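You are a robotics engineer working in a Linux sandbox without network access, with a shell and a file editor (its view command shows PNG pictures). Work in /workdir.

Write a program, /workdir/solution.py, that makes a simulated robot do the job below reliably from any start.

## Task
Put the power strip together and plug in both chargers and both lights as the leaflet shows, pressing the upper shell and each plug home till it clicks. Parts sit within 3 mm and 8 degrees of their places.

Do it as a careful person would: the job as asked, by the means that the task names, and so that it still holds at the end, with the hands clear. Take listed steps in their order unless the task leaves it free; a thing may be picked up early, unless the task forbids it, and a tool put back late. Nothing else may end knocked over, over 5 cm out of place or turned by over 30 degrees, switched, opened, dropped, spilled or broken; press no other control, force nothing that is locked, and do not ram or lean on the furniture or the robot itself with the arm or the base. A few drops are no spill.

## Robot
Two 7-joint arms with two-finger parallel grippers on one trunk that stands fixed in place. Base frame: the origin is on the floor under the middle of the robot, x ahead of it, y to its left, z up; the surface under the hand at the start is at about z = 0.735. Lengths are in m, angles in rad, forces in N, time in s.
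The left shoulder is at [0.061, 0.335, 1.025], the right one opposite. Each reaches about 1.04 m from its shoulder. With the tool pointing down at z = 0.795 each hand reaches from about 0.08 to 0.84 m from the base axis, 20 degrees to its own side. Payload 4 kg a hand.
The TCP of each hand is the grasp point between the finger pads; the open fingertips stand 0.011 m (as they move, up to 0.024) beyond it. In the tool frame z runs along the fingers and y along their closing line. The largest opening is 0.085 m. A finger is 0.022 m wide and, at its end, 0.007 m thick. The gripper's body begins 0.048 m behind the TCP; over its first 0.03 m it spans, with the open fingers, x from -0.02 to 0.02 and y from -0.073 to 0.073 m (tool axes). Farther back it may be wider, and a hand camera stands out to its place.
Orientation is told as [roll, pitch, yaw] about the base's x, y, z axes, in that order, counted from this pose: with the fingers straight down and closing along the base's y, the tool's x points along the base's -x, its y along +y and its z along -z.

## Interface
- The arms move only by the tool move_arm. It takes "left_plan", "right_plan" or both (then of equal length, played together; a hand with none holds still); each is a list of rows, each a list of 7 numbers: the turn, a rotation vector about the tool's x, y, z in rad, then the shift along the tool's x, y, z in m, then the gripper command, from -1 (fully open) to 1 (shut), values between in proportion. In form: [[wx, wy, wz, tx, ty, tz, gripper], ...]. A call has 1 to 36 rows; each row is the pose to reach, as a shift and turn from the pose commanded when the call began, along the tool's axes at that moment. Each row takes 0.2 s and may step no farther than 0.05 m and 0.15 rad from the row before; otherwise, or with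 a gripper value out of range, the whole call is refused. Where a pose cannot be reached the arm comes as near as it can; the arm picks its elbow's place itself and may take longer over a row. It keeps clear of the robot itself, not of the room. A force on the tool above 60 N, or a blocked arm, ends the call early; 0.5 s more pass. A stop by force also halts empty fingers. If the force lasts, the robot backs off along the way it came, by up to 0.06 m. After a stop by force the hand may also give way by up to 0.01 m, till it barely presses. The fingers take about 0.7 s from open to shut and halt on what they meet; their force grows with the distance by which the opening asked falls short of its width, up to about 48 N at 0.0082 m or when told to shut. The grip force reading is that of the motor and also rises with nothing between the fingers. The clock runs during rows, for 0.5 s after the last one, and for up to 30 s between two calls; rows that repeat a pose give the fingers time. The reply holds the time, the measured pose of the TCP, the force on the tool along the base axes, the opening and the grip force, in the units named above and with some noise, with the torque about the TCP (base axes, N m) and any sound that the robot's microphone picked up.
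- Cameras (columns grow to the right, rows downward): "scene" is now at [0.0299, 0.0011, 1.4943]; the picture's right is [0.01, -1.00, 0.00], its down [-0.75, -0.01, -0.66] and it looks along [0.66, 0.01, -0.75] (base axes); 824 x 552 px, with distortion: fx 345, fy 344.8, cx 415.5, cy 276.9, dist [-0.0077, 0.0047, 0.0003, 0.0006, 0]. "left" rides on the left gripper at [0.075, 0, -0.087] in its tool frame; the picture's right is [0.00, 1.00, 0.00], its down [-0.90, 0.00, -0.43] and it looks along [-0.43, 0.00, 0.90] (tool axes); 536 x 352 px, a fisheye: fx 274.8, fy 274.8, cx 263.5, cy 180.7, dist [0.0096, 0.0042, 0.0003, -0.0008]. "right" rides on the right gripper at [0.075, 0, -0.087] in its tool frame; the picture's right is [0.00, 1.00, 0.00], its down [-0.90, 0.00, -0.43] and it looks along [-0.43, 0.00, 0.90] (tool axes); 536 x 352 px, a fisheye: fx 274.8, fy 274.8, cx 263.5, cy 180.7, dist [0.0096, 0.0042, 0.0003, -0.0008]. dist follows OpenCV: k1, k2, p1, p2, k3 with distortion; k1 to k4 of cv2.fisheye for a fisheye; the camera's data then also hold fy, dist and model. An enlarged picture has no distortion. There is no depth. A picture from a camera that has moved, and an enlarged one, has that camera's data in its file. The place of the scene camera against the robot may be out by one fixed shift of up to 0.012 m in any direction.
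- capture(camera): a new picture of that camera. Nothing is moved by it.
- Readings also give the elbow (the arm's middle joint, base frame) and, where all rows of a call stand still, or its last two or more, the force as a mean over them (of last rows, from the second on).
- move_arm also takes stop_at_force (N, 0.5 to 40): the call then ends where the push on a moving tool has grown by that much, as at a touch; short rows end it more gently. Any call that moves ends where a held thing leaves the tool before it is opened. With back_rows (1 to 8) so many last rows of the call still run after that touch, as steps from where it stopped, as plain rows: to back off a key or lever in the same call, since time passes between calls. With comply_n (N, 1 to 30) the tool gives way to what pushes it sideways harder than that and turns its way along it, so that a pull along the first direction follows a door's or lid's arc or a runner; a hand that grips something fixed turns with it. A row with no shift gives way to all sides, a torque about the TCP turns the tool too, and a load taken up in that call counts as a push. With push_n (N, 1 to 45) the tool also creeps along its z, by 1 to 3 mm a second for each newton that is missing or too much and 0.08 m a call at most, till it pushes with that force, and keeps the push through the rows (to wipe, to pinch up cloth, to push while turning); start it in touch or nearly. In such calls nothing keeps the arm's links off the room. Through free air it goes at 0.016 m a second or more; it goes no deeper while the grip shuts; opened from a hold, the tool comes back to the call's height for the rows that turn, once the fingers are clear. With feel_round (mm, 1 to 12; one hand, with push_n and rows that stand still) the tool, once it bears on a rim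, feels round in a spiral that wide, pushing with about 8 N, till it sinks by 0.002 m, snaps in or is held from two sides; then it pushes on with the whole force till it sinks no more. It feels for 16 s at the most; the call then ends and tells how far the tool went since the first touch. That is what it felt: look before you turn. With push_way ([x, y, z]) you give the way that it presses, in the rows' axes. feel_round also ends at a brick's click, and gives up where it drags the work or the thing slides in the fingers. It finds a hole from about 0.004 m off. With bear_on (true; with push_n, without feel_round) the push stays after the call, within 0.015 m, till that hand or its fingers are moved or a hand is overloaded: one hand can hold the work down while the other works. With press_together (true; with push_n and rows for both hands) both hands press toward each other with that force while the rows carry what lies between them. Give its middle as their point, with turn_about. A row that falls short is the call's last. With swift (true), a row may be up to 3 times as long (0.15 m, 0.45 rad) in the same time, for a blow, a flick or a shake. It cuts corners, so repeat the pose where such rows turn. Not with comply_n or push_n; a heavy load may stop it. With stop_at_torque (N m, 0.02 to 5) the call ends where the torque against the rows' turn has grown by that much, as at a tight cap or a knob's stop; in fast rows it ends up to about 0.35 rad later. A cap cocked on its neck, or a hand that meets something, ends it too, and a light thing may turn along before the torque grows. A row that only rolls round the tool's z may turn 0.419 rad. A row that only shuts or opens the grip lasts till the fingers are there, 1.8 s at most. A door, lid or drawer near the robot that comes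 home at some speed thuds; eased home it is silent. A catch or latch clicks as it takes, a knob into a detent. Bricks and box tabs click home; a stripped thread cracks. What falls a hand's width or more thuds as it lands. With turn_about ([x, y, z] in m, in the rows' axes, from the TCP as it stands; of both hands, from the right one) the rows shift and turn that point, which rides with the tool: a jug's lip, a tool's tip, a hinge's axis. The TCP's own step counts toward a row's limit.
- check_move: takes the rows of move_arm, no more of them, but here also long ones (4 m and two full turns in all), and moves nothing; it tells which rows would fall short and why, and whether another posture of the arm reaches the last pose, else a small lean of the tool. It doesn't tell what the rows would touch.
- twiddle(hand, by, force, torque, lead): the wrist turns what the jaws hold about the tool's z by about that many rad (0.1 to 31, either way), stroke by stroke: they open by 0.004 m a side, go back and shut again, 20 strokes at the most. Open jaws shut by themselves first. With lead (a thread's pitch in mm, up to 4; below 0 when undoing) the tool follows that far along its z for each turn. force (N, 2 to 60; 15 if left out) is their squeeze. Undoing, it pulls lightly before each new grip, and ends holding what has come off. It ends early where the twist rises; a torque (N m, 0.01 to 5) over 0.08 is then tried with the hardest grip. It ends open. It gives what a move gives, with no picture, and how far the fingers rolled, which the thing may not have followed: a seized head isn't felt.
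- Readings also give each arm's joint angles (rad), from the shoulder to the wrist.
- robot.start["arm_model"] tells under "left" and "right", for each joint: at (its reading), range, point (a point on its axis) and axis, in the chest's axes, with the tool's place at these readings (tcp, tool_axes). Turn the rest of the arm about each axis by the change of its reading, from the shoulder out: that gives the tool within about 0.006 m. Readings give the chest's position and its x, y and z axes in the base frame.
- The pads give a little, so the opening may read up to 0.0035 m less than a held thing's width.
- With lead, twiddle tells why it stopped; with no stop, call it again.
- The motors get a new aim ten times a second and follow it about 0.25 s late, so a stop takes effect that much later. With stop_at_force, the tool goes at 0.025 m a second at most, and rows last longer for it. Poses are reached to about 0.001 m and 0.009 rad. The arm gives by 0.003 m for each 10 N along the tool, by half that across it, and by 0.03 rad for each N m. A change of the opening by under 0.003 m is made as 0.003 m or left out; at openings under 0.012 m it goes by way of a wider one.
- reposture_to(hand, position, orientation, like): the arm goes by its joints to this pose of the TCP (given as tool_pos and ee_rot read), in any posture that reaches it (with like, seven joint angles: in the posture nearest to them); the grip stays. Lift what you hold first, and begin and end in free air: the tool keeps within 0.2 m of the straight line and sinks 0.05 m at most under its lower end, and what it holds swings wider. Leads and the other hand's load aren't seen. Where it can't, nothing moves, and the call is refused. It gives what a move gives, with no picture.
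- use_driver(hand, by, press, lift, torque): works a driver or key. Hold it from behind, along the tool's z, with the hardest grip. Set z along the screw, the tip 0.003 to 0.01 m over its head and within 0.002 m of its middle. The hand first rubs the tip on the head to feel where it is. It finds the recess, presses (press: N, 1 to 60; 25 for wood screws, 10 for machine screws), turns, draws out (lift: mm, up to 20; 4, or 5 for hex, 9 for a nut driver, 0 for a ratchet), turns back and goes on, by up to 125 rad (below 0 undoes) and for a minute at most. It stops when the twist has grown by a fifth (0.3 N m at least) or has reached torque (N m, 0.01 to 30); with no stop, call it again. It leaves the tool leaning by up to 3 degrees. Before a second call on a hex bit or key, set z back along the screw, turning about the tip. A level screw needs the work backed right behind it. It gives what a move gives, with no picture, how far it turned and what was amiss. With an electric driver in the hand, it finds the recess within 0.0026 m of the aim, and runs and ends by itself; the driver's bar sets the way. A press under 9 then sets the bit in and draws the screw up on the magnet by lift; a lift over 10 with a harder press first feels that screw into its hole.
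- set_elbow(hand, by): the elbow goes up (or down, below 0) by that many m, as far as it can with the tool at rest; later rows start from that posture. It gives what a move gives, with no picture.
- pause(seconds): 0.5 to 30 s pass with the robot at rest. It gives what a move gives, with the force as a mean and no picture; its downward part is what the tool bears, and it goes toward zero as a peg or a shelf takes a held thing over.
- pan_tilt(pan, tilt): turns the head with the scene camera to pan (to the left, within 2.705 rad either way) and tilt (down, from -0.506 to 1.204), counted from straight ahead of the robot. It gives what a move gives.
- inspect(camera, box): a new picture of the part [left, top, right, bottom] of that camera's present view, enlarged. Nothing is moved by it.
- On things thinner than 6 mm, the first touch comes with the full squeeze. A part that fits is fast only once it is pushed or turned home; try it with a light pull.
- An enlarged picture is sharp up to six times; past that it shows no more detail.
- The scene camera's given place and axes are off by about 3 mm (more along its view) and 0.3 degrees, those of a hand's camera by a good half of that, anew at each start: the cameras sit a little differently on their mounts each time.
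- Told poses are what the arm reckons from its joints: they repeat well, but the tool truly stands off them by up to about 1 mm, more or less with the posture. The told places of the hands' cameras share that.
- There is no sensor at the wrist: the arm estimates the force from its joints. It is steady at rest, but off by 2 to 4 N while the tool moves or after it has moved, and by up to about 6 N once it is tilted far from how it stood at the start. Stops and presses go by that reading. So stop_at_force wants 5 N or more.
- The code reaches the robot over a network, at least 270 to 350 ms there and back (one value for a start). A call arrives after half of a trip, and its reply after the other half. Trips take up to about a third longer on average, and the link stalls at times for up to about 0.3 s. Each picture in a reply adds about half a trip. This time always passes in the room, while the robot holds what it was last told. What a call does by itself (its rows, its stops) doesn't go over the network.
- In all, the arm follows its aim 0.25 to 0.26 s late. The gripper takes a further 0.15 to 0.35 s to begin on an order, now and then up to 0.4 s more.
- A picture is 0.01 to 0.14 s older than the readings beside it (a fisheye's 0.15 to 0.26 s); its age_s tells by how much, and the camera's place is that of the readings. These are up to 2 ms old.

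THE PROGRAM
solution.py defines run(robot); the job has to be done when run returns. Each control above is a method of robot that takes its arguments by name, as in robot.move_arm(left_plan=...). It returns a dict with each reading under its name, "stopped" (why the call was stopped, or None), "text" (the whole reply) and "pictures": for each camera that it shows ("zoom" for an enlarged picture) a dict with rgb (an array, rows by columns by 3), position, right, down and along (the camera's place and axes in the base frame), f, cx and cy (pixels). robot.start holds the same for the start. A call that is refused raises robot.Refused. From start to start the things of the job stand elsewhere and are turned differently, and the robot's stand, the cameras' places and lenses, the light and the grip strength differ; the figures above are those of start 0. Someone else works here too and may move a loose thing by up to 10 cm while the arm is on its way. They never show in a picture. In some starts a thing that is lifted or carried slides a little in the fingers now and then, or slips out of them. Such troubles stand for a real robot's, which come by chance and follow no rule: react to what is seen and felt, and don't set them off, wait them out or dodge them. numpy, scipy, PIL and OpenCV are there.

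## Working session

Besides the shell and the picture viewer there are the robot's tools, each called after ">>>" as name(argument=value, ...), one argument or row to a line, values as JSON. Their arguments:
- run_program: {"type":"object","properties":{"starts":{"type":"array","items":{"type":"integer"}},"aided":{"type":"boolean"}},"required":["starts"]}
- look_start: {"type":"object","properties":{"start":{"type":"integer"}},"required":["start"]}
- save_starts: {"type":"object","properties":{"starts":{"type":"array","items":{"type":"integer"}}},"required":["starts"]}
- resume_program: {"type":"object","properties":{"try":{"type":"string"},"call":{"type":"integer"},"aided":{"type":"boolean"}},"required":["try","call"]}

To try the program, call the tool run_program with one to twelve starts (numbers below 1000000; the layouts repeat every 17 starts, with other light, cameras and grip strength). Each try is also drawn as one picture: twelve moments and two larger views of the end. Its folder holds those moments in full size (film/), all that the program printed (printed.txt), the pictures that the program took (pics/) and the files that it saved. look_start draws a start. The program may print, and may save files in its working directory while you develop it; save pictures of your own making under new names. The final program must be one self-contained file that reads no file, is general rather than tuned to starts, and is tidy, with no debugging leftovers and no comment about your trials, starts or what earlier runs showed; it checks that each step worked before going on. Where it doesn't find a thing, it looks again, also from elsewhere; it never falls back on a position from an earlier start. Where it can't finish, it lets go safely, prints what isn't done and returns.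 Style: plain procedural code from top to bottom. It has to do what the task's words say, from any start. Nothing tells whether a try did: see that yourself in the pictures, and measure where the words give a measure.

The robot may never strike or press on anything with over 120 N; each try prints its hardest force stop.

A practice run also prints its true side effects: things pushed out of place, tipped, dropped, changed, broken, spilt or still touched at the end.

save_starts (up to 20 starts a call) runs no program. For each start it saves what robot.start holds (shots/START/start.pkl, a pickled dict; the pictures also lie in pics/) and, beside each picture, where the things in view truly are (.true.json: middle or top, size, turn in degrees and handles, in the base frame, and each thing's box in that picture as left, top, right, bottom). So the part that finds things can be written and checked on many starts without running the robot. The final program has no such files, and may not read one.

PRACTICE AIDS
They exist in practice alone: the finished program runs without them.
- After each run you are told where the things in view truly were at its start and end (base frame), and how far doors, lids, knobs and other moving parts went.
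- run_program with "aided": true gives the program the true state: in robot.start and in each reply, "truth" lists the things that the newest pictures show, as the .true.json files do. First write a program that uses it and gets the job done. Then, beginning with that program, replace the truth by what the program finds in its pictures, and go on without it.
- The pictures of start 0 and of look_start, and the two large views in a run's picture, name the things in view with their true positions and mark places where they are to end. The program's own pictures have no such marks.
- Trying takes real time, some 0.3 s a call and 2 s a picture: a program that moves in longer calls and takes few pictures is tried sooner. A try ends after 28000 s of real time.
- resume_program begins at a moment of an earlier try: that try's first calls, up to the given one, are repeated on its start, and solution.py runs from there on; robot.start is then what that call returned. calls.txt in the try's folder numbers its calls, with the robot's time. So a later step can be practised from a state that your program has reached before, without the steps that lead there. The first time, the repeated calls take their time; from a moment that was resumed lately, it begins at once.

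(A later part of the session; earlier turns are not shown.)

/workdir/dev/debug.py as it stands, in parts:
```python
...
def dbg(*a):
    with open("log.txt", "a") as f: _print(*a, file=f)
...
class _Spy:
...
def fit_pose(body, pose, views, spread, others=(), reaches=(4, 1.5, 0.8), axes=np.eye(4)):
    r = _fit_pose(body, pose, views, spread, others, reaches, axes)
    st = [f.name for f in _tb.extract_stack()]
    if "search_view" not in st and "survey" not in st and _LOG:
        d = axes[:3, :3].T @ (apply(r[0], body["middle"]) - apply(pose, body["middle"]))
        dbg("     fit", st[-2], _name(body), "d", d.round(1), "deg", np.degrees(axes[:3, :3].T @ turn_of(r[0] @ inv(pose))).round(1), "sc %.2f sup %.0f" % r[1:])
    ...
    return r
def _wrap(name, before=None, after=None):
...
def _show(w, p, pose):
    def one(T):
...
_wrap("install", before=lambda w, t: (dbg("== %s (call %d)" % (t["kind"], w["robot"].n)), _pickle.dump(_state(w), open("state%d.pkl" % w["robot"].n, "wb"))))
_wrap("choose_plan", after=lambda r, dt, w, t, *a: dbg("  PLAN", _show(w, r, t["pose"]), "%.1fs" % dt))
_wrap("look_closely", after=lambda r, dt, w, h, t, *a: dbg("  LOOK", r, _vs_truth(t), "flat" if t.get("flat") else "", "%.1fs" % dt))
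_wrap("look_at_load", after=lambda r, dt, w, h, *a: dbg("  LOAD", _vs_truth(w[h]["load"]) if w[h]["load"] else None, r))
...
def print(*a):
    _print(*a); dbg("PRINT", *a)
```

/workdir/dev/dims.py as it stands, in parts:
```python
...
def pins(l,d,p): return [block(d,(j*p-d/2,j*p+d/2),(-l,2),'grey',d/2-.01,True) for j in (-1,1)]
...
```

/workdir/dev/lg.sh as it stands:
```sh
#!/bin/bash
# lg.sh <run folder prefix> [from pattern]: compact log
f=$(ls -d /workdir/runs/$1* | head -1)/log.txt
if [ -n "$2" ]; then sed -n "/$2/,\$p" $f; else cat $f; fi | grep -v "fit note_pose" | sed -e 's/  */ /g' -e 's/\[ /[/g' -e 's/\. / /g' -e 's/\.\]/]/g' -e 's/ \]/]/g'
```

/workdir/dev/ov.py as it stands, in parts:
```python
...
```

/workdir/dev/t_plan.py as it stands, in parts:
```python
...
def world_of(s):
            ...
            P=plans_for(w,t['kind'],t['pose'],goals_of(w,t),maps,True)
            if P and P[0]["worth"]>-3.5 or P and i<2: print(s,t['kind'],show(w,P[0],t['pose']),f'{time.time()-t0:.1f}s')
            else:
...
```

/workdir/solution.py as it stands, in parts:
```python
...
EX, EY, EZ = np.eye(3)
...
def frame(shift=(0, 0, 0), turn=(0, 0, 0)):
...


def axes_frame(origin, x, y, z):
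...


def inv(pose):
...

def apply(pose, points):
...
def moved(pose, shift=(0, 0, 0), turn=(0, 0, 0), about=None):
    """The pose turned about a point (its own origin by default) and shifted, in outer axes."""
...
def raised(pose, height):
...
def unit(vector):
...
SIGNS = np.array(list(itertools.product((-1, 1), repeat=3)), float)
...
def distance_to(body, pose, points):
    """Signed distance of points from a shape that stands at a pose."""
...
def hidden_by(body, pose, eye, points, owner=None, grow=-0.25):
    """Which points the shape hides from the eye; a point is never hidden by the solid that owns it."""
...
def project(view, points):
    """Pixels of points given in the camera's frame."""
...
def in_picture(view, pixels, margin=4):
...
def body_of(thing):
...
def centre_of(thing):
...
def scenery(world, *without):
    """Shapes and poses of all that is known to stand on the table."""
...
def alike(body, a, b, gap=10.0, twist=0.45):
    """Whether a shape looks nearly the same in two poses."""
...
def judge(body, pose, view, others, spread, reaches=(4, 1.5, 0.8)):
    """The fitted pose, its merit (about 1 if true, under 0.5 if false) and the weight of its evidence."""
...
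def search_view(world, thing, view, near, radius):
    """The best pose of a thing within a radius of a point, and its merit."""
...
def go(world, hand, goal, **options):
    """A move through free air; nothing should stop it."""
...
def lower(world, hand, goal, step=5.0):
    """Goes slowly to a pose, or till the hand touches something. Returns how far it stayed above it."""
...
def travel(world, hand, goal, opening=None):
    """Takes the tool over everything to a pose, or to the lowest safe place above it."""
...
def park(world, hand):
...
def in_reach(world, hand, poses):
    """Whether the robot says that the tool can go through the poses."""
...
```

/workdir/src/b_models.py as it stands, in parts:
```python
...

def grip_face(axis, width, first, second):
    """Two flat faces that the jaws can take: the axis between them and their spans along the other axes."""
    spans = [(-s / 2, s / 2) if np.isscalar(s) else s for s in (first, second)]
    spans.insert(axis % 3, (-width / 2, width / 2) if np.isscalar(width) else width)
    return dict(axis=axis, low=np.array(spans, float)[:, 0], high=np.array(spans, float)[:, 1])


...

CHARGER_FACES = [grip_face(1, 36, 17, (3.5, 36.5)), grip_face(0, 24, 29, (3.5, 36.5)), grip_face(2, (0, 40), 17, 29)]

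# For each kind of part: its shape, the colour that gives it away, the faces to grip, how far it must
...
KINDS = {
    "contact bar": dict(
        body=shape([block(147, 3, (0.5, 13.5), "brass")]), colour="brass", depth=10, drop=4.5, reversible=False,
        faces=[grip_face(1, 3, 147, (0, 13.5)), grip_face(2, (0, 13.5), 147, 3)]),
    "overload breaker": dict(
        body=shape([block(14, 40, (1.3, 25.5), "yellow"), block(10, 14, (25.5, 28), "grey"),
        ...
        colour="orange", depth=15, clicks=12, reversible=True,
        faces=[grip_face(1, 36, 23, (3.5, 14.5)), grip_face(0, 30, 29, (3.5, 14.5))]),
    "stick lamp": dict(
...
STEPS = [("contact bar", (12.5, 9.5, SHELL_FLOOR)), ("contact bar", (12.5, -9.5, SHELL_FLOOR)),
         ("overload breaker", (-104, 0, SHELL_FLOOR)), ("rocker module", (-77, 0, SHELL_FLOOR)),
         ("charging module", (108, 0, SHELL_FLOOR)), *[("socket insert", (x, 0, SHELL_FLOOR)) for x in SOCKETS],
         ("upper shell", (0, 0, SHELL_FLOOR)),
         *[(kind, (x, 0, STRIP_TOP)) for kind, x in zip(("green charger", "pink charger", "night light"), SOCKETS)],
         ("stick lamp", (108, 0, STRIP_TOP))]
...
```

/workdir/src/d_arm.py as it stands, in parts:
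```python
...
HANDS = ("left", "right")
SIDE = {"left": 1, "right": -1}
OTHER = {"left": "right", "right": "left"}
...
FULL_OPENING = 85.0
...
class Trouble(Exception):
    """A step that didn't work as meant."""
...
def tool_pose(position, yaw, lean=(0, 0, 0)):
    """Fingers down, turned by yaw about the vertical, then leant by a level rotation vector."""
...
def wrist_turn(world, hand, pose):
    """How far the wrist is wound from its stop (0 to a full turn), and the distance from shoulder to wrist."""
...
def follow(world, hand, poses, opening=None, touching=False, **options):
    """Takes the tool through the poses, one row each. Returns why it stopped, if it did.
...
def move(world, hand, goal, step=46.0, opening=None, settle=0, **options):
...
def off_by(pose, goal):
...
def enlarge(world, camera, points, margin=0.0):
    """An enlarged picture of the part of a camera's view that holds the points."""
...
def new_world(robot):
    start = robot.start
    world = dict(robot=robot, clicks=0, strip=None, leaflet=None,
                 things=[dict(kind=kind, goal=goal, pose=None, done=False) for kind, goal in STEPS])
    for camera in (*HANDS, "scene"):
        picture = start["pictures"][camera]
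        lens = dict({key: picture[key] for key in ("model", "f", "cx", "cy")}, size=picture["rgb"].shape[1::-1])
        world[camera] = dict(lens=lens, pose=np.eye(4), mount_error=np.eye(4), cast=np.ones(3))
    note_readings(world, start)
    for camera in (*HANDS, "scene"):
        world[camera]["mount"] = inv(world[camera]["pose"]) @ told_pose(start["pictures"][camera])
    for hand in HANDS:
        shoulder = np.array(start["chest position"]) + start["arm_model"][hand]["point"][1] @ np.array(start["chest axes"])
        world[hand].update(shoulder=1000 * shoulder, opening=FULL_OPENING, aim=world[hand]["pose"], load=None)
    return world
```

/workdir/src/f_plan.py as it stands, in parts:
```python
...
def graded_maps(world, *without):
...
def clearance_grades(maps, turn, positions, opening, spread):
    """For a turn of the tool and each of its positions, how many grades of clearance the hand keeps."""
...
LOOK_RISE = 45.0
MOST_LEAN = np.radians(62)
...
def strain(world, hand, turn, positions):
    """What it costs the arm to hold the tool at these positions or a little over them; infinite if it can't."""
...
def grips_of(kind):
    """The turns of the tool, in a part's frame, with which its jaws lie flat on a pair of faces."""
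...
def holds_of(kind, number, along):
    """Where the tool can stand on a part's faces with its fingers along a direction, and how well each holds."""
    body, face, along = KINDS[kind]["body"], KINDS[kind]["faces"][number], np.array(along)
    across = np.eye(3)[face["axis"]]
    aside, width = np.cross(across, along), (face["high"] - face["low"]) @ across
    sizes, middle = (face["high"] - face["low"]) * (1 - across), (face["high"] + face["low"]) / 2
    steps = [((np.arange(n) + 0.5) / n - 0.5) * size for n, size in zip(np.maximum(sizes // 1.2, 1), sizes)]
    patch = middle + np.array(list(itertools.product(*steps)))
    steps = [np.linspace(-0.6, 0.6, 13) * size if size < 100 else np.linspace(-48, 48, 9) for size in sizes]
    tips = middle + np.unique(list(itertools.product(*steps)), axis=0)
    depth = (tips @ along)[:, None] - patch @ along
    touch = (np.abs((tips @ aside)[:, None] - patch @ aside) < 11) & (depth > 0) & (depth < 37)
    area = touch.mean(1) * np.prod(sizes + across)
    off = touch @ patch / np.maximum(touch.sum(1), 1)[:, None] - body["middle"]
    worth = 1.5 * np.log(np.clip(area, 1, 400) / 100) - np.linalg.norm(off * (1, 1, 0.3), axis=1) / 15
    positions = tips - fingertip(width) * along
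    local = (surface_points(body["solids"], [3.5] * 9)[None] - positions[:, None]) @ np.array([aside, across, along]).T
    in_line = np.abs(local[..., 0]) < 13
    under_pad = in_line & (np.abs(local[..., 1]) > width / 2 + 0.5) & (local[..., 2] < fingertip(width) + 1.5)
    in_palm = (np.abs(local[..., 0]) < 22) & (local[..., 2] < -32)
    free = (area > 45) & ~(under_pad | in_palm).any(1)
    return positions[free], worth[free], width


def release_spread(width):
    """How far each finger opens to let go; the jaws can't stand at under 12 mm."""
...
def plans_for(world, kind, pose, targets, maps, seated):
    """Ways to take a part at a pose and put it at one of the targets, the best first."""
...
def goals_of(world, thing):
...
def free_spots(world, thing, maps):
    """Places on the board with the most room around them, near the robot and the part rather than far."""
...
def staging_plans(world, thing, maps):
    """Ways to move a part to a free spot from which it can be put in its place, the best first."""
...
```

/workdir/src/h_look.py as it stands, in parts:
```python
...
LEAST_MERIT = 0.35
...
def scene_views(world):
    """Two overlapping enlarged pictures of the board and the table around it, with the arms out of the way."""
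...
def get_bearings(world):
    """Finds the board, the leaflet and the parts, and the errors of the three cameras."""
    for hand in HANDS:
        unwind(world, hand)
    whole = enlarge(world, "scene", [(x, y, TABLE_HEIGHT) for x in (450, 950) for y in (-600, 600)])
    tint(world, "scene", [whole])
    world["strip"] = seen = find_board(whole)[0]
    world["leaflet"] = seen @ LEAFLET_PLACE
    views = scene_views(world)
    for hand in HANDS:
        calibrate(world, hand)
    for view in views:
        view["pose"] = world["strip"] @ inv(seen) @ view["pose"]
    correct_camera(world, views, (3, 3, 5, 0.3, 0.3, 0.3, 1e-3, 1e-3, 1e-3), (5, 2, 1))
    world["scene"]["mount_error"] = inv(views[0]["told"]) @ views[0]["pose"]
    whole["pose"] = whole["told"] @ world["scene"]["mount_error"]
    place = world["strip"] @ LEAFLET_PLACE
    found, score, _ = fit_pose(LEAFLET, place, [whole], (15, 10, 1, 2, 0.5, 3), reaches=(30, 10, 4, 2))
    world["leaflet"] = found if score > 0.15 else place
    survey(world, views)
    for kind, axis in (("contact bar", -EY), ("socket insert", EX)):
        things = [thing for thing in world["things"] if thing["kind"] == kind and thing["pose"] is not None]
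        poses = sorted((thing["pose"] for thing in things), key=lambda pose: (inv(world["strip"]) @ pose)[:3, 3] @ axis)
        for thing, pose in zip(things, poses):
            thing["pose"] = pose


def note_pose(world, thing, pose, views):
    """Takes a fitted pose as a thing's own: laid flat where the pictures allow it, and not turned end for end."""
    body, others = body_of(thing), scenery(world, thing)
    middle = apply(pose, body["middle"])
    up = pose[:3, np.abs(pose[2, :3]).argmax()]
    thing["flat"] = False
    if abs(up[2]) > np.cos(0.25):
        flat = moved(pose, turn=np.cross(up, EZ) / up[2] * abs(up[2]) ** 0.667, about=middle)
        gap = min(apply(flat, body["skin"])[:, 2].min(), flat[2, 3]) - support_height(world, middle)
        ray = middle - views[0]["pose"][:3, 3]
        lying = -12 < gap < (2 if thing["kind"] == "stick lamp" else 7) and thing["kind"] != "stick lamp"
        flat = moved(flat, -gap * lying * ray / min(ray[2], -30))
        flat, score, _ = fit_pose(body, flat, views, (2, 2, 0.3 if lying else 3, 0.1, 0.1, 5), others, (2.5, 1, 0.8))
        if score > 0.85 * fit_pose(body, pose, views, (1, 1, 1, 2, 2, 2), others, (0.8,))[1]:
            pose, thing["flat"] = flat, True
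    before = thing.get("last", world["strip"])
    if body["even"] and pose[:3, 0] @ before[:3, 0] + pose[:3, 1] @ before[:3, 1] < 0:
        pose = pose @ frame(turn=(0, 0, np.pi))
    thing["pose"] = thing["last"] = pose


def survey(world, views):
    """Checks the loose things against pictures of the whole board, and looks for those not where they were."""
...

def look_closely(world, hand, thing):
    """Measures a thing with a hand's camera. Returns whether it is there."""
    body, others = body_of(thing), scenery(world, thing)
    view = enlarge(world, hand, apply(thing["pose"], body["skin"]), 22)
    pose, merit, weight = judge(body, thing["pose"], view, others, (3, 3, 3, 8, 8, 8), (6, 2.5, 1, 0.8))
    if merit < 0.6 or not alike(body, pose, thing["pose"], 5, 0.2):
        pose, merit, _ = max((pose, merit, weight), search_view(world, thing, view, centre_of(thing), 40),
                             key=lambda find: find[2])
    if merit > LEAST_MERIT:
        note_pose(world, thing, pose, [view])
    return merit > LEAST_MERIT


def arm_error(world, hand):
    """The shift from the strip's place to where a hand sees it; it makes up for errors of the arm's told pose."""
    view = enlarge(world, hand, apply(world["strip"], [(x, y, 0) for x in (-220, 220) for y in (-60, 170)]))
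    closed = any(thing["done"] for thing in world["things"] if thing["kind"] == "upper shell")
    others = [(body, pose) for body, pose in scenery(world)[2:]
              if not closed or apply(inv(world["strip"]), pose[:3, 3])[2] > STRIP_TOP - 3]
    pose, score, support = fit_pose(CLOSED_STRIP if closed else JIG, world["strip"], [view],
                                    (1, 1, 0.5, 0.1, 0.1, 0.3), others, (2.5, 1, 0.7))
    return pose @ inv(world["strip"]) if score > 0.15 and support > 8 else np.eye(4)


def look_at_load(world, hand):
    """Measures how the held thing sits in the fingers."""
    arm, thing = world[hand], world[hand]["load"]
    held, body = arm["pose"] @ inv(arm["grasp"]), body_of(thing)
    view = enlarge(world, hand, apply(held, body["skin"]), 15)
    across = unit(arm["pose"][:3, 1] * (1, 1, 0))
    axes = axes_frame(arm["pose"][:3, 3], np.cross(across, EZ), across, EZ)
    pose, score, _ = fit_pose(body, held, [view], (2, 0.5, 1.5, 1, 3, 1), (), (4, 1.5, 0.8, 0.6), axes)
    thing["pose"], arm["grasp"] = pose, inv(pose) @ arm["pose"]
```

```bash
cd /workdir
python3 - <<'EOF'
s=open('/workdir/src/b_models.py').read()
s=s.replace('''def grip_face(axis, width, first, second):
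    """Two flat faces that the jaws can take: the axis between them and their spans along the other axes."""
''','''def grip_face(axis, width, first, second, least_area=45):
    """Two faces that the jaws can take: the axis between them and their spans along the other axes."""
''').replace('''    return dict(axis=axis, low=np.array(spans, float)[:, 0], high=np.array(spans, float)[:, 1])''','''    low, high = np.array(spans, float).T
    return dict(axis=axis, low=low, high=high, least_area=least_area)''')
s=s.replace('''CHARGER_FACES = [grip_face(1, 36, 17, (3.5, 36.5)), grip_face(0, 24, 29, (3.5, 36.5)), grip_face(2, (0, 40), 17, 29)]
''','''def pin_face(height):
    """A plug's top and the tips of its pins; the pad has to cover both pins."""
    return grip_face(2, (-15, height), 7, 20, least_area=133)


CHARGER_FACES = [grip_face(1, 36, 17, (3.5, 36.5)), grip_face(0, 24, 29, (3.5, 36.5)), grip_face(2, (0, 40), 17, 29),
                 pin_face(40)]
''')
s=s.replace('grip_face(0, 30, 29, (3.5, 14.5))]','grip_face(0, 30, 29, (3.5, 14.5)), pin_face(44)]')
open('/workdir/src/b_models.py','w').write(s)
s=open('/workdir/src/f_plan.py').read()
s=s.replace('''    steps = [np.linspace(-0.6, 0.6, 13) * size if size < 100 else np.linspace(-48, 48, 9) for size in sizes]''','''    steps = [np.linspace(-0.6, 0.6, 13) * max(size, 14) * (size > 0) if size < 100 else np.linspace(-48, 48, 9)
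             for size in sizes]''')
s=s.replace('free = (area > 45)','free = (area > face["least_area"])')
open('/workdir/src/f_plan.py','w').write(s)

s=open('/workdir/src/h_look.py').read()
a=s.index('def look_closely'); b=s.index('def arm_error')
s=s[:a]+'''def refit(world, thing, view, radius):
    """Measures a thing in a close picture, where it was or near there. Returns whether it is seen."""
    body, others = body_of(thing), scenery(world, thing)
    pose, merit, weight = judge(body, thing["pose"], view, others, (3, 3, 3, 8, 8, 8), (6, 2.5, 1, 0.8))
    if merit < 0.6 or not thing["flat"] or not alike(body, pose, thing["pose"], 5, 0.2):
        rival = search_view(world, thing, view, centre_of(thing), radius)
        if rival[2] > 1.15 * weight:
            pose, merit, weight = rival
    seen = merit > LEAST_MERIT and weight > 5
    if seen:
        note_pose(world, thing, pose, [view])
        thing["measured"] = True
    return seen


def neighbours(world, thing, gap):
    """The other loose things within a gap of a thing, the nearest first."""
    others = [other for other in world["things"] if other is not thing and other["pose"] is not None and not other["done"]]
    gaps = [distance_to(body_of(other), other["pose"], apply(thing["pose"], body_of(thing)["skin"])).min() for other in others]
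    return [others[index] for index in np.argsort(gaps) if gaps[index] < gap]


def look_closely(world, hand, thing):
    """Measures a thing, and the loose things beside it, with a hand's camera."""
    beside = neighbours(world, thing, 22)
    points = [apply(each["pose"], body_of(each)["skin"]) for each in [thing] + beside]
    view = enlarge(world, hand, np.vstack(points), 10 if beside else 22)
    if not refit(world, thing, view, 40):
        thing["pose"] = None
        raise Trouble(f"the {thing['kind']} isn't where it was")
    for other in beside:
        eye, skin = view["pose"][:3, 3], apply(other["pose"], body_of(other)["skin"])
        shown = in_picture(view, project(view, apply(inv(view["pose"]), skin))) & ~hidden_by(*view["hand"][0], eye, skin)
        if shown.mean() > 0.7:
            refit(world, other, view, 15)


def look_from_above(world, point, distance):
    """Brings the camera of the hand that can do it most easily over a point. Returns that hand."""
    options = []
    for hand, yaw, lean in itertools.product(HANDS, np.arange(0.3, 3.4, 0.5), (0, 0.35, 0.7)):
        outward = unit((point - world[hand]["shoulder"]) * (1, 1, 0))
        pose = tool_pose((0, 0, 0), SIDE[hand] * yaw, lean * np.cross(outward, EZ))
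        camera = pose @ world[hand]["mount"]
        pose[:3, 3] = point - apply(camera, (0, 0, distance))
        cost = strain(world, hand, pose[:3, :3], pose[None, :3, 3])[0] + 2 * camera[2, 2]
        options.append((cost + off_by(pose, world[hand]["pose"])[0] / 1000, hand, pose))
    cost, hand, pose = min(options, key=lambda option: option[0])
    if np.isinf(cost):
        raise Trouble("neither hand reaches a place to look from")
    travel(world, hand, pose, FULL_OPENING)
    return hand


def find_again(world, thing):
    """Looks for a thing with the head camera and then, place by place, with the hand cameras."""
    survey(world, scene_views(world))
    places = [apply(world["strip"], (x, y, 15)) for x in (-300, -100, 100, 300) for y in (-20, 170)]
    last = thing.get("last", world["strip"])[:3, 3]
    for place in sorted(places, key=lambda place: np.linalg.norm(place - last)):
        if thing["pose"] is not None:
            return
        hand = look_from_above(world, place, 280)
        view = enlarge(world, hand, place + 140 * SIGNS * (1, 1, 0))
        pose, merit, _ = search_view(world, thing, view, place, 200)
        if merit > LEAST_MERIT:
            note_pose(world, thing, pose, [view])
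    if thing["pose"] is None:
        raise Trouble(f"the {thing['kind']} is nowhere to be seen")


'''+s[b:]
a=s.index('def look_at_load')
s=s[:a]+'''def look_at_load(world, hand):
    """Measures how the held thing sits in the fingers; it may have slid or turned between the pads."""
    arm, thing = world[hand], world[hand]["load"]
    held, body = arm["pose"] @ inv(arm["grasp"]), body_of(thing)
    view = enlarge(world, hand, apply(held, body["skin"]), 18)
    across = unit(arm["pose"][:3, 1] * (1, 1, 0))
    axes = axes_frame(arm["pose"][:3, 3], np.cross(across, EZ), across, EZ)
    pose, score, support = fit_pose(body, held, [view], (2, 0.5, 1.5, 1, 3, 1), (), (4, 1.5, 0.8, 0.6), axes)
    slid = fit_pose(body, held, [view], (6, 0.5, 6, 1, 20, 1), (), (12, 5, 2, 1, 0.6), axes)
    if slid[2] > 1.15 * support + 2:
        pose, score, support = slid
    if score < 0.2:
        raise Trouble(f"the {thing['kind']} isn't seen in the fingers")
    thing["pose"], arm["grasp"] = pose, inv(pose) @ arm["pose"]


def seated(world, hand, thing, goal):
    """Whether a hand's picture shows a thing at its goal."""
    body = body_of(thing)
    view = enlarge(world, hand, apply(goal, body["skin"]), 15)
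    pose, score, _ = fit_pose(body, goal, [view], (2, 2, 3, 5, 5, 5), scenery(world, thing), (4, 1.5, 0.8))
    gap, twist = off_by(pose @ frame(body["middle"]), goal @ frame(body["middle"]))
    return score > 0.22 and gap < 2.5 and twist < 0.07
'''
s=s.replace('''    thing["flat"] = False
''','''    thing["flat"] = thing["measured"] = False
''')
s=s.replace('''lying = -12 < gap < (2 if thing["kind"] == "stick lamp" else 7) and thing["kind"] != "stick lamp"''','''lying = -12 < gap < 7 and not (thing["kind"] == "stick lamp" and flat[2, 2] > 0.9)''')
open('/workdir/src/h_look.py','w').write(s)
EOF
cat > src/i_steps.py <<'EOF'


# ---------------------------------------------------------------------------
# Taking a part and putting it in.
# ---------------------------------------------------------------------------

SQUEEZE = 9.0
GIVE = 0.4
PUSH_STEP = 13.0
HARDEST_PUSH = 50.0
NUDGES = ((0, 0), (0, 0), (1.2, 0), (-1.2, 0), (0, 1.2), (0, -1.2))


def choose_plan(world, thing, aside):
    """The best plan that the robot can reach and that hasn't failed yet; with aside, only to move the thing away."""
    maps = graded_maps(world, thing)
    plans = [] if aside else plans_for(world, thing["kind"], thing["pose"], goals_of(world, thing), maps, True)
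    plans = [plan for plan in plans if untried(thing, plan)]
    if not plans or (plans[0]["worth"] < -3.5 and thing["stagings"] < 2 and KINDS[thing["kind"]]["reversible"]):
        plans = [plan for plan in staging_plans(world, thing, maps) if untried(thing, plan)][:6] + plans
    for plan in plans[:16]:
        start, end = thing["pose"] @ plan["grasp"], plan["target"] @ plan["grasp"]
        park(world, OTHER[plan["hand"]])
        if in_reach(world, plan["hand"], [raised(start, LOOK_RISE), start, raised(end, 60), end]):
            return plan
    return None


def untried(thing, plan):
    misses = [off_by(thing["pose"] @ plan["grasp"], failed) for failed in thing["failed"]]
    return sum(gap < 5 and twist < 0.25 for gap, twist in misses) < 2


def approach(world, thing, aside=False):
    """Brings a hand over a thing, with a plan that still suits what the hand's camera shows there."""
    for _ in range(5):
        if not thing["flat"] and not thing["measured"]:
            look_closely(world, look_from_above(world, centre_of(thing), 190), thing)
        plan, planned = choose_plan(world, thing, aside), thing["pose"]
        if plan is None:
            return None
        travel(world, plan["hand"], raised(planned @ plan["grasp"], LOOK_RISE), plan["opening"])
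        look_closely(world, plan["hand"], thing)
        grip = thing["pose"] @ plan["grasp"]
        clear = clearance_grades(graded_maps(world, thing), grip[:3, :3], grip[None, :3, 3], plan["width"],
                                 (plan["opening"] - plan["width"]) / 2)[0]
        if clear and alike(body_of(thing), planned, thing["pose"], 8, 0.15):
            return plan
    raise Trouble(f"the {thing['kind']} keeps showing in a different place")


def grip(world, thing, plan):
    hand, arm, pose = plan["hand"], world[plan["hand"]], thing["pose"] @ plan["grasp"]
    thing["failed"].append(pose)
    go(world, hand, raised(pose, 0.7 * LOOK_RISE), step=15.0)
    if lower(world, hand, pose) > 2.5:
        raise Trouble(f"the fingers met something on the way to the {thing['kind']}")
    follow(world, hand, [arm["aim"]], max(0.0, plan["width"] - SQUEEZE), touching=True)
    if not -min(3.6, plan["width"] / 2) < arm["width"] - plan["width"] < 2:
        follow(world, hand, [arm["aim"]], plan["opening"], touching=True)
        raise Trouble(f"the fingers didn't close squarely on the {thing['kind']}")
    grasp = inv(thing["pose"]) @ arm["pose"]
    grasp[:3, 3] += grasp[:3, 1] * ((plan["grasp"] - grasp)[:3, 3] @ grasp[:3, 1])
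    arm.update(load=thing, grasp=grasp, held_width=arm["width"])
    for other in neighbours(world, thing, 5):
        other["measured"] = False


def let_go(world, hand):
    arm = world[hand]
    arm["load"]["pose"] = arm["load"]["last"] = arm["pose"] @ inv(arm["grasp"])
    arm["load"] = None
    follow(world, hand, [arm["aim"]], arm["width"] + 1 + 2 * release_spread(arm["width"]), touching=True)
    go(world, hand, raised(arm["aim"], LOOK_RISE + max(0.0, arm["pose"][2, 3] - arm["aim"][2, 3])), step=12.0, settle=1)


def press_home(world, hand, resting_force):
    """Pushes straight down, harder and harder, till a click is heard. Returns whether there was one."""
    arm, clicks, start = world[hand], world["clicks"], world[hand]["aim"]
    for _ in range(9):
        force = arm["force"] - resting_force
        if world["clicks"] > clicks or force[2] > HARDEST_PUSH - 2 or arm["pose"][2, 3] < start[2, 3] - 18:
            break
        step = GIVE * (force * (0.6, 0.6, 0) - min(PUSH_STEP, HARDEST_PUSH - force[2]) * EZ)
        if move(world, hand, moved(arm["aim"], step), step=1.5, settle=1, touching=True):
            break
    move(world, hand, raised(start, arm["pose"][2, 3] - start[2, 3]), step=4.0, touching=True)
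    return world["clicks"] > clicks


def set_down(world, hand, target):
    """Puts the held thing down on a free place."""
    arm = world[hand]
    travel(world, hand, raised(target @ arm["grasp"], 20))
    look_at_load(world, hand)
    go(world, hand, raised(target @ arm["grasp"], arm["aim"][2, 3] - (target @ arm["grasp"])[2, 3]), step=15.0)
    lower(world, hand, raised(target @ arm["grasp"], -3), step=3.5)
    arm["load"]["stagings"] += 1
    arm["load"]["flat"] = True
    let_go(world, hand)


def set_in(world, hand, goal):
    """Puts the held thing into its seat, and presses it home if it is to click. Returns whether it is in."""
    arm, thing = world[hand], world[hand]["load"]
    kind = KINDS[thing["kind"]]
    drop, aside = kind.get("drop", 0.0), kind.get("aside", 0.0) * world["strip"][:3, 1]
    for nudge in NUDGES:
        travel(world, hand, moved(goal @ arm["grasp"], aside + (kind["depth"] + 20) * EZ))
        look_at_load(world, hand)
        seen_goal = arm_error(world, hand) @ goal
        home = seen_goal @ frame((*nudge, 0)) @ arm["grasp"]
        go(world, hand, raised(home, arm["aim"][2, 3] - home[2, 3]), step=15.0, settle=1)
        clicks, resting_force = world["clicks"], arm["force"]
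        if lower(world, hand, raised(home, kind["depth"] + 4)) < 2:
            lower(world, hand, raised(home, drop or -3), step=2.0)
        if arm["pose"][2, 3] - home[2, 3] - drop < kind.get("clicks", 2.5):
            if "clicks" in kind:
                thing["clicked"] = world["clicks"] > clicks or press_home(world, hand, resting_force)
            let_go(world, hand)
            return thing.get("clicked") or seated(world, hand, thing, seen_goal)
    raise Trouble(f"the {thing['kind']} doesn't go into its seat")


def clear_away(world, thing):
    """Moves a neighbour that keeps the fingers from a thing."""
    for other in neighbours(world, thing, 30):
        plan = approach(world, other, aside=True)
        if plan:
            grip(world, other, plan)
            return set_down(world, plan["hand"], plan["target"])
    raise Trouble(f"there is no way to grip the {thing['kind']}")


def recover(world):
    """After trouble: what is still held is put down, and what was lost counts as not found."""
    for hand in HANDS:
        arm = world[hand]
        if arm["load"] and arm["width"] < arm["held_width"] - min(4, arm["held_width"] / 2):
            arm["load"]["pose"], arm["load"]["last"] = None, arm["pose"] @ inv(arm["grasp"])
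            arm["load"] = None
        if arm["load"]:
            arm["load"]["pose"] = arm["pose"] @ inv(arm["grasp"])
            put_by(world, hand)


def put_by(world, hand):
    arm = world[hand]
    thing = arm["load"]
    spot = free_spots(world, thing, graded_maps(world, thing))[0]
    travel(world, hand, moved(arm["aim"], spot + 40 * EZ - centre_of(thing)))
    lower(world, hand, raised(arm["aim"], -120), step=3.5)
    let_go(world, hand)
    thing["flat"] = thing["measured"] = False


def install(world, thing):
    troubles = 0
    for _ in range(10):
        try:
            if thing["pose"] is None:
                find_again(world, thing)
            plan = approach(world, thing)
            if plan is None:
                clear_away(world, thing)
                continue
            grip(world, thing, plan)
            if not plan["seated"]:
                set_down(world, plan["hand"], plan["target"])
            elif set_in(world, plan["hand"], plan["target"]):
                thing["pose"], thing["done"] = plan["target"], True
                return
            else:
                thing["flat"] = thing["measured"] = False
                raise Trouble(f"the {thing['kind']} doesn't sit right")
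        except Trouble as trouble:
            print(trouble)
            recover(world)
            troubles += 1
            if troubles > 2:
                return


def run(robot):
    world = new_world(robot)
    get_bearings(world)
    assemble(world)


def assemble(world):
    for thing in world["things"]:
        if not thing["done"]:
            install(world, thing)
        if not thing["done"]:
            break
    for hand in HANDS:
        park(world, hand)
EOF
python3 - <<'EOF'
s=open('/workdir/src/d_arm.py').read()
s=s.replace('things=[dict(kind=kind, goal=goal, pose=None, done=False) for kind, goal in STEPS])','things=[dict(kind=kind, goal=goal, pose=None, done=False, failed=[], stagings=0)\n                         for kind, goal in STEPS])')
open('/workdir/src/d_arm.py','w').write(s)
s=open('/workdir/src/h_look.py').read()
s=s.replace('''        poses = sorted((thing["pose"] for thing in things), key=lambda pose: (inv(world["strip"]) @ pose)[:3, 3] @ axis)
        for thing, pose in zip(things, poses):
            thing["pose"] = pose
''','''        finds = [{key: thing[key] for key in ("pose", "last", "flat")} for thing in things]
        for thing, find in zip(things, sorted(finds, key=lambda find: (inv(world["strip"]) @ find["pose"])[:3, 3] @ axis)):
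            thing.update(find)
''')
open('/workdir/src/h_look.py','w').write(s)
s=open('/workdir/dev/debug.py').read()
s=s.replace('''dbg("  PLAN", _show(w, r, t["pose"]), "%.1fs" % dt))''','''dbg("  PLAN", t["kind"], r and _show(w, r, t["pose"]), "%.1fs" % dt))''')
s=s.replace('''_wrap("look_closely", after=lambda r, dt, w, h, t, *a: dbg("  LOOK", r,''','''_wrap("seated", after=lambda r, dt, *a: dbg("  SEATED", r))
_wrap("refit", after=lambda r, dt, w, t, *a: dbg("  LOOK", t["kind"], r,''')
open('/workdir/dev/debug.py','w').write(s)
EOF
./build.sh; sed -i 's/if P and P\[0\]\["worth"\]>-3.5 or P and i<2/if P and P[0]["worth"]>-3.5 or P and i<2/' dev/t_plan.py; ls /tmp/world*.pkl | wc -l; time python3 dev/t_plan.py q 15 16 2>&1 | tail -20
```

```text
17
15 socket insert r worth 1.2 w40/54 tip [ 0.  0. 14.] pick yaw -82 lean 0 r577 place yaw -90 lean 0 r638 2.7s
15 green charger r worth -2.0 w36/50 tip [-2.  0. 23.] pick yaw -80 lean 45L r554 place yaw -90 lean 45H r578 0.6s
15 pink charger r worth -1.7 w36/50 tip [ 2.  0. 13.] pick yaw -213 lean 33L r698 place yaw -90 lean 60H r560 0.2s
15 night light NONE !!!!!! 36.1s
16 socket insert r worth 0.5 w40/54 tip [ 0.  0. 18.] pick yaw -139 lean 0 r621 place yaw -90 lean 0 r616 1.8s
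16 green charger r worth -0.8 w36/50 tip [ 2.  0. 13.] pick yaw -55 lean 35L r519 place yaw -90 lean 55H r560 0.5s
16 pink charger STAGE r worth -0.3 w36/50 tip [ 5.  0. 17.] pick yaw -82 lean 15L r704 place yaw -225 lean 15L r564 at [ 569. -349.] 6.3s
16 night light STAGE r worth -2.7 w59/73 tip [ 4.  2. 14.] pick yaw -188 lean 10H r690 place yaw -90 lean 10H r505 at [ 546. -320.] 3.0s
real	0m51.999s
user	0m51.708s
sys	0m0.200s
```

```bash
cd /workdir && cat > /tmp/t.py <<'EOF'
exec(open('/workdir/dev/t_plan.py').read().split("if __name__=='__main__':\n  for")[0])
w=world_of(15); t=w['things'][11]; print(t['pose'], w['strip'][:3,3])
maps=graded_maps(w,t); pose=t['pose']
for number,g in grips_of('night light'):
    turn=pose[:3,:3]@g
    if turn[2,2]>-np.cos(MOST_LEAN) or abs(turn[2,1])>0.36 or number!=2: continue
    holds,worth,width=holds_of('night light',number,tuple(g[:,2]))
    if not len(holds): print('no holds',np.degrees(np.arccos(-turn[2,2])).round()); continue
    st=apply(pose,holds); c=strain(w,'right',turn,st); gr=clearance_grades(maps,turn,st,width,3.5)
    print(np.degrees(np.arccos(-turn[2,2])).round(),turn[:,2],len(holds),c.min().round(1),gr.max(),wrist_turn(w,'right',axes_frame(st[0],*turn.T)))
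EOF
python3 /tmp/t.py | head -60
```

```text
[[   0.95   -0.02   -0.3   856.3 ]
 [  -0.3    -0.11   -0.95 -249.24]
 [  -0.02    0.99   -0.11  751.58]
 [   0.      0.      0.      1.  ]] [610.  40. 744.]
61.0 [-0.82  0.31 -0.48] 9 inf 0 (np.float64(3.5517525688584053), np.float64(1061.7067487266702))
61.0 [-0.82  0.31 -0.48] 9 inf 0 (np.float64(0.4101599152686122), np.float64(1061.7067487266702))
56.0 [-0.77  0.31 -0.56] 11 inf 0 (np.float64(3.529863578748807), np.float64(1044.0262512587803))
56.0 [-0.77  0.31 -0.56] 11 inf 0 (np.float64(0.38827092515901374), np.float64(1044.0262512587803))
51.0 [-0.72  0.3  -0.63] 14 inf 0 (np.float64(3.511052332434975), np.float64(1025.369391637576))
51.0 [-0.72  0.3  -0.63] 14 inf 0 (np.float64(0.36945967884518205), np.float64(1025.369391637576))
46.0 [-0.66  0.29 -0.69] 16 inf 0 (np.float64(3.497713531730973), np.float64(1004.999331627767))
46.0 [-0.66  0.29 -0.69] 16 inf 0 (np.float64(0.3561208781411802), np.float64(1004.999331627767))
41.0 [-0.6   0.27 -0.75] 18 inf 0 (np.float64(3.4876053526733934), np.float64(983.4443388846502))
41.0 [-0.6   0.27 -0.75] 18 inf 0 (np.float64(0.34601269908360033), np.float64(983.4443388846502))
36.0 [-0.53  0.26 -0.81] 18 inf 0 (np.float64(3.4803498385421165), np.float64(960.7944212409789))
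36.0 [-0.53  0.26 -0.81] 18 inf 0 (np.float64(0.33875718495232354), np.float64(960.7944212409789))
31.0 [-0.46  0.24 -0.85] 19 inf 0 (np.float64(3.4756885105571254), np.float64(937.1490063937148))
31.0 [-0.46  0.24 -0.85] 19 inf 0 (np.float64(0.33409585696733235), np.float64(937.1490063937148))
27.0 [-0.39  0.22 -0.89] 18 inf 0 (np.float64(3.4734609506109217), np.float64(912.6178470002094))
27.0 [-0.39  0.22 -0.89] 18 inf 0 (np.float64(0.33186829702112886), np.float64(912.6178470002094))
22.0 [-0.31  0.2  -0.93] 20 inf 0 (np.float64(3.4735920544169954), np.float64(887.3220887175382))
22.0 [-0.31  0.2  -0.93] 20 inf 0 (np.float64(0.33199940082720225), np.float64(887.3220887175382))
17.0 [-0.23  0.18 -0.96] 22 inf 0 (np.float64(3.4760862144097935), np.float64(861.3955193752826))
17.0 [-0.23  0.18 -0.96] 22 inf 0 (np.float64(0.33449356082000026), np.float64(861.3955193752826))
13.0 [-0.15  0.16 -0.98] 21 inf 0 (np.float64(3.481027657246668), np.float64(834.9860125357294))
13.0 [-0.15  0.16 -0.98] 21 inf 0 (np.float64(0.33943500365687496), np.float64(834.9860125357294))
9.0 [-0.07  0.13 -0.99] 22 inf 0 (np.float64(3.488586980530809), np.float64(808.257168067438))
9.0 [-0.07  0.13 -0.99] 22 inf 0 (np.float64(0.3469943269410163), np.float64(808.257168067438))
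6.0 [ 0.02  0.11 -0.99] 22 inf 0 (np.float64(3.498408703399108), np.float64(782.7013010603707))
6.0 [ 0.02  0.11 -0.99] 22 inf 0 (np.float64(0.3568160498093147), np.float64(782.7013010603707))
7.0 [ 0.1   0.08 -0.99] 22 inf 0 (np.float64(3.5114259733279702), np.float64(757.1950604603948))
7.0 [ 0.1   0.08 -0.99] 22 inf 0 (np.float64(0.36983331973817746), np.float64(757.1950604603948))
11.0 [ 0.18  0.06 -0.98] 21 inf 1 (np.float64(3.5281626330290896), np.float64(731.9589593312405))
11.0 [ 0.18  0.06 -0.98] 21 inf 1 (np.float64(0.3865699794392966), np.float64(731.9589593312405))
15.0 [ 0.26  0.03 -0.96] 22 0.6 0 (np.float64(3.5493429897346847), np.float64(707.2365283749216))
15.0 [ 0.26  0.03 -0.96] 22 0.5 0 (np.float64(0.4077503361448923), np.float64(707.2365283749216))
20.0 [ 0.34  0.   -0.94] 20 0.4 0 (np.float64(3.5759657991972595), np.float64(683.295428277395))
20.0 [ 0.34  0.   -0.94] 20 0.3 0 (np.float64(0.434373145607467), np.float64(683.295428277395))
25.0 [ 0.42 -0.03 -0.91] 18 0.5 0 (np.float64(3.6094145962491417), np.float64(660.4276073865774))
25.0 [ 0.42 -0.03 -0.91] 18 0.4 0 (np.float64(0.46782194265934884), np.float64(660.4276073865774))
30.0 [ 0.49 -0.05 -0.87] 19 0.6 0 (np.float64(3.6516219625749535), np.float64(638.9479066842854))
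30.0 [ 0.49 -0.05 -0.87] 19 0.5 0 (np.float64(0.5100293089851609), np.float64(638.9479066842854))
35.0 [ 0.56 -0.08 -0.82] 18 1.2 0 (np.float64(3.7053108632073153), np.float64(619.190371269529))
35.0 [ 0.56 -0.08 -0.82] 18 1.0 0 (np.float64(0.5637182096175222), np.float64(619.190371269529))
40.0 [ 0.63 -0.11 -0.77] 18 1.7 0 (np.float64(3.774060939636639), np.float64(600.0801016726177))
40.0 [ 0.63 -0.11 -0.77] 18 1.6 0 (np.float64(0.6324682860468465), np.float64(600.0801016726177))
44.0 [ 0.69 -0.13 -0.71] 16 1.9 0 (np.float64(3.8634089633244457), np.float64(584.7520094787144))
44.0 [ 0.69 -0.13 -0.71] 16 1.7 0 (np.float64(0.721816309734653), np.float64(584.7520094787144))
49.0 [ 0.74 -0.16 -0.65] 14 1.8 0 (np.float64(3.9792508573284486), np.float64(570.6367668682827))
49.0 [ 0.74 -0.16 -0.65] 14 1.6 0 (np.float64(0.8376582037386562), np.float64(570.6367668682827))
54.0 [ 0.79 -0.18 -0.58] 11 1.7 0 (np.float64(4.129613930347792), np.float64(559.4457751790787))
54.0 [ 0.79 -0.18 -0.58] 11 1.5 0 (np.float64(0.9880212767579986), np.float64(559.4457751790787))
59.0 [ 0.84 -0.2  -0.51] 9 2.0 0 (np.float64(4.323601876724391), np.float64(553.0838472665052))
59.0 [ 0.84 -0.2  -0.51] 9 1.7 0 (np.float64(1.182009223134598), np.float64(553.0838472665052))
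```

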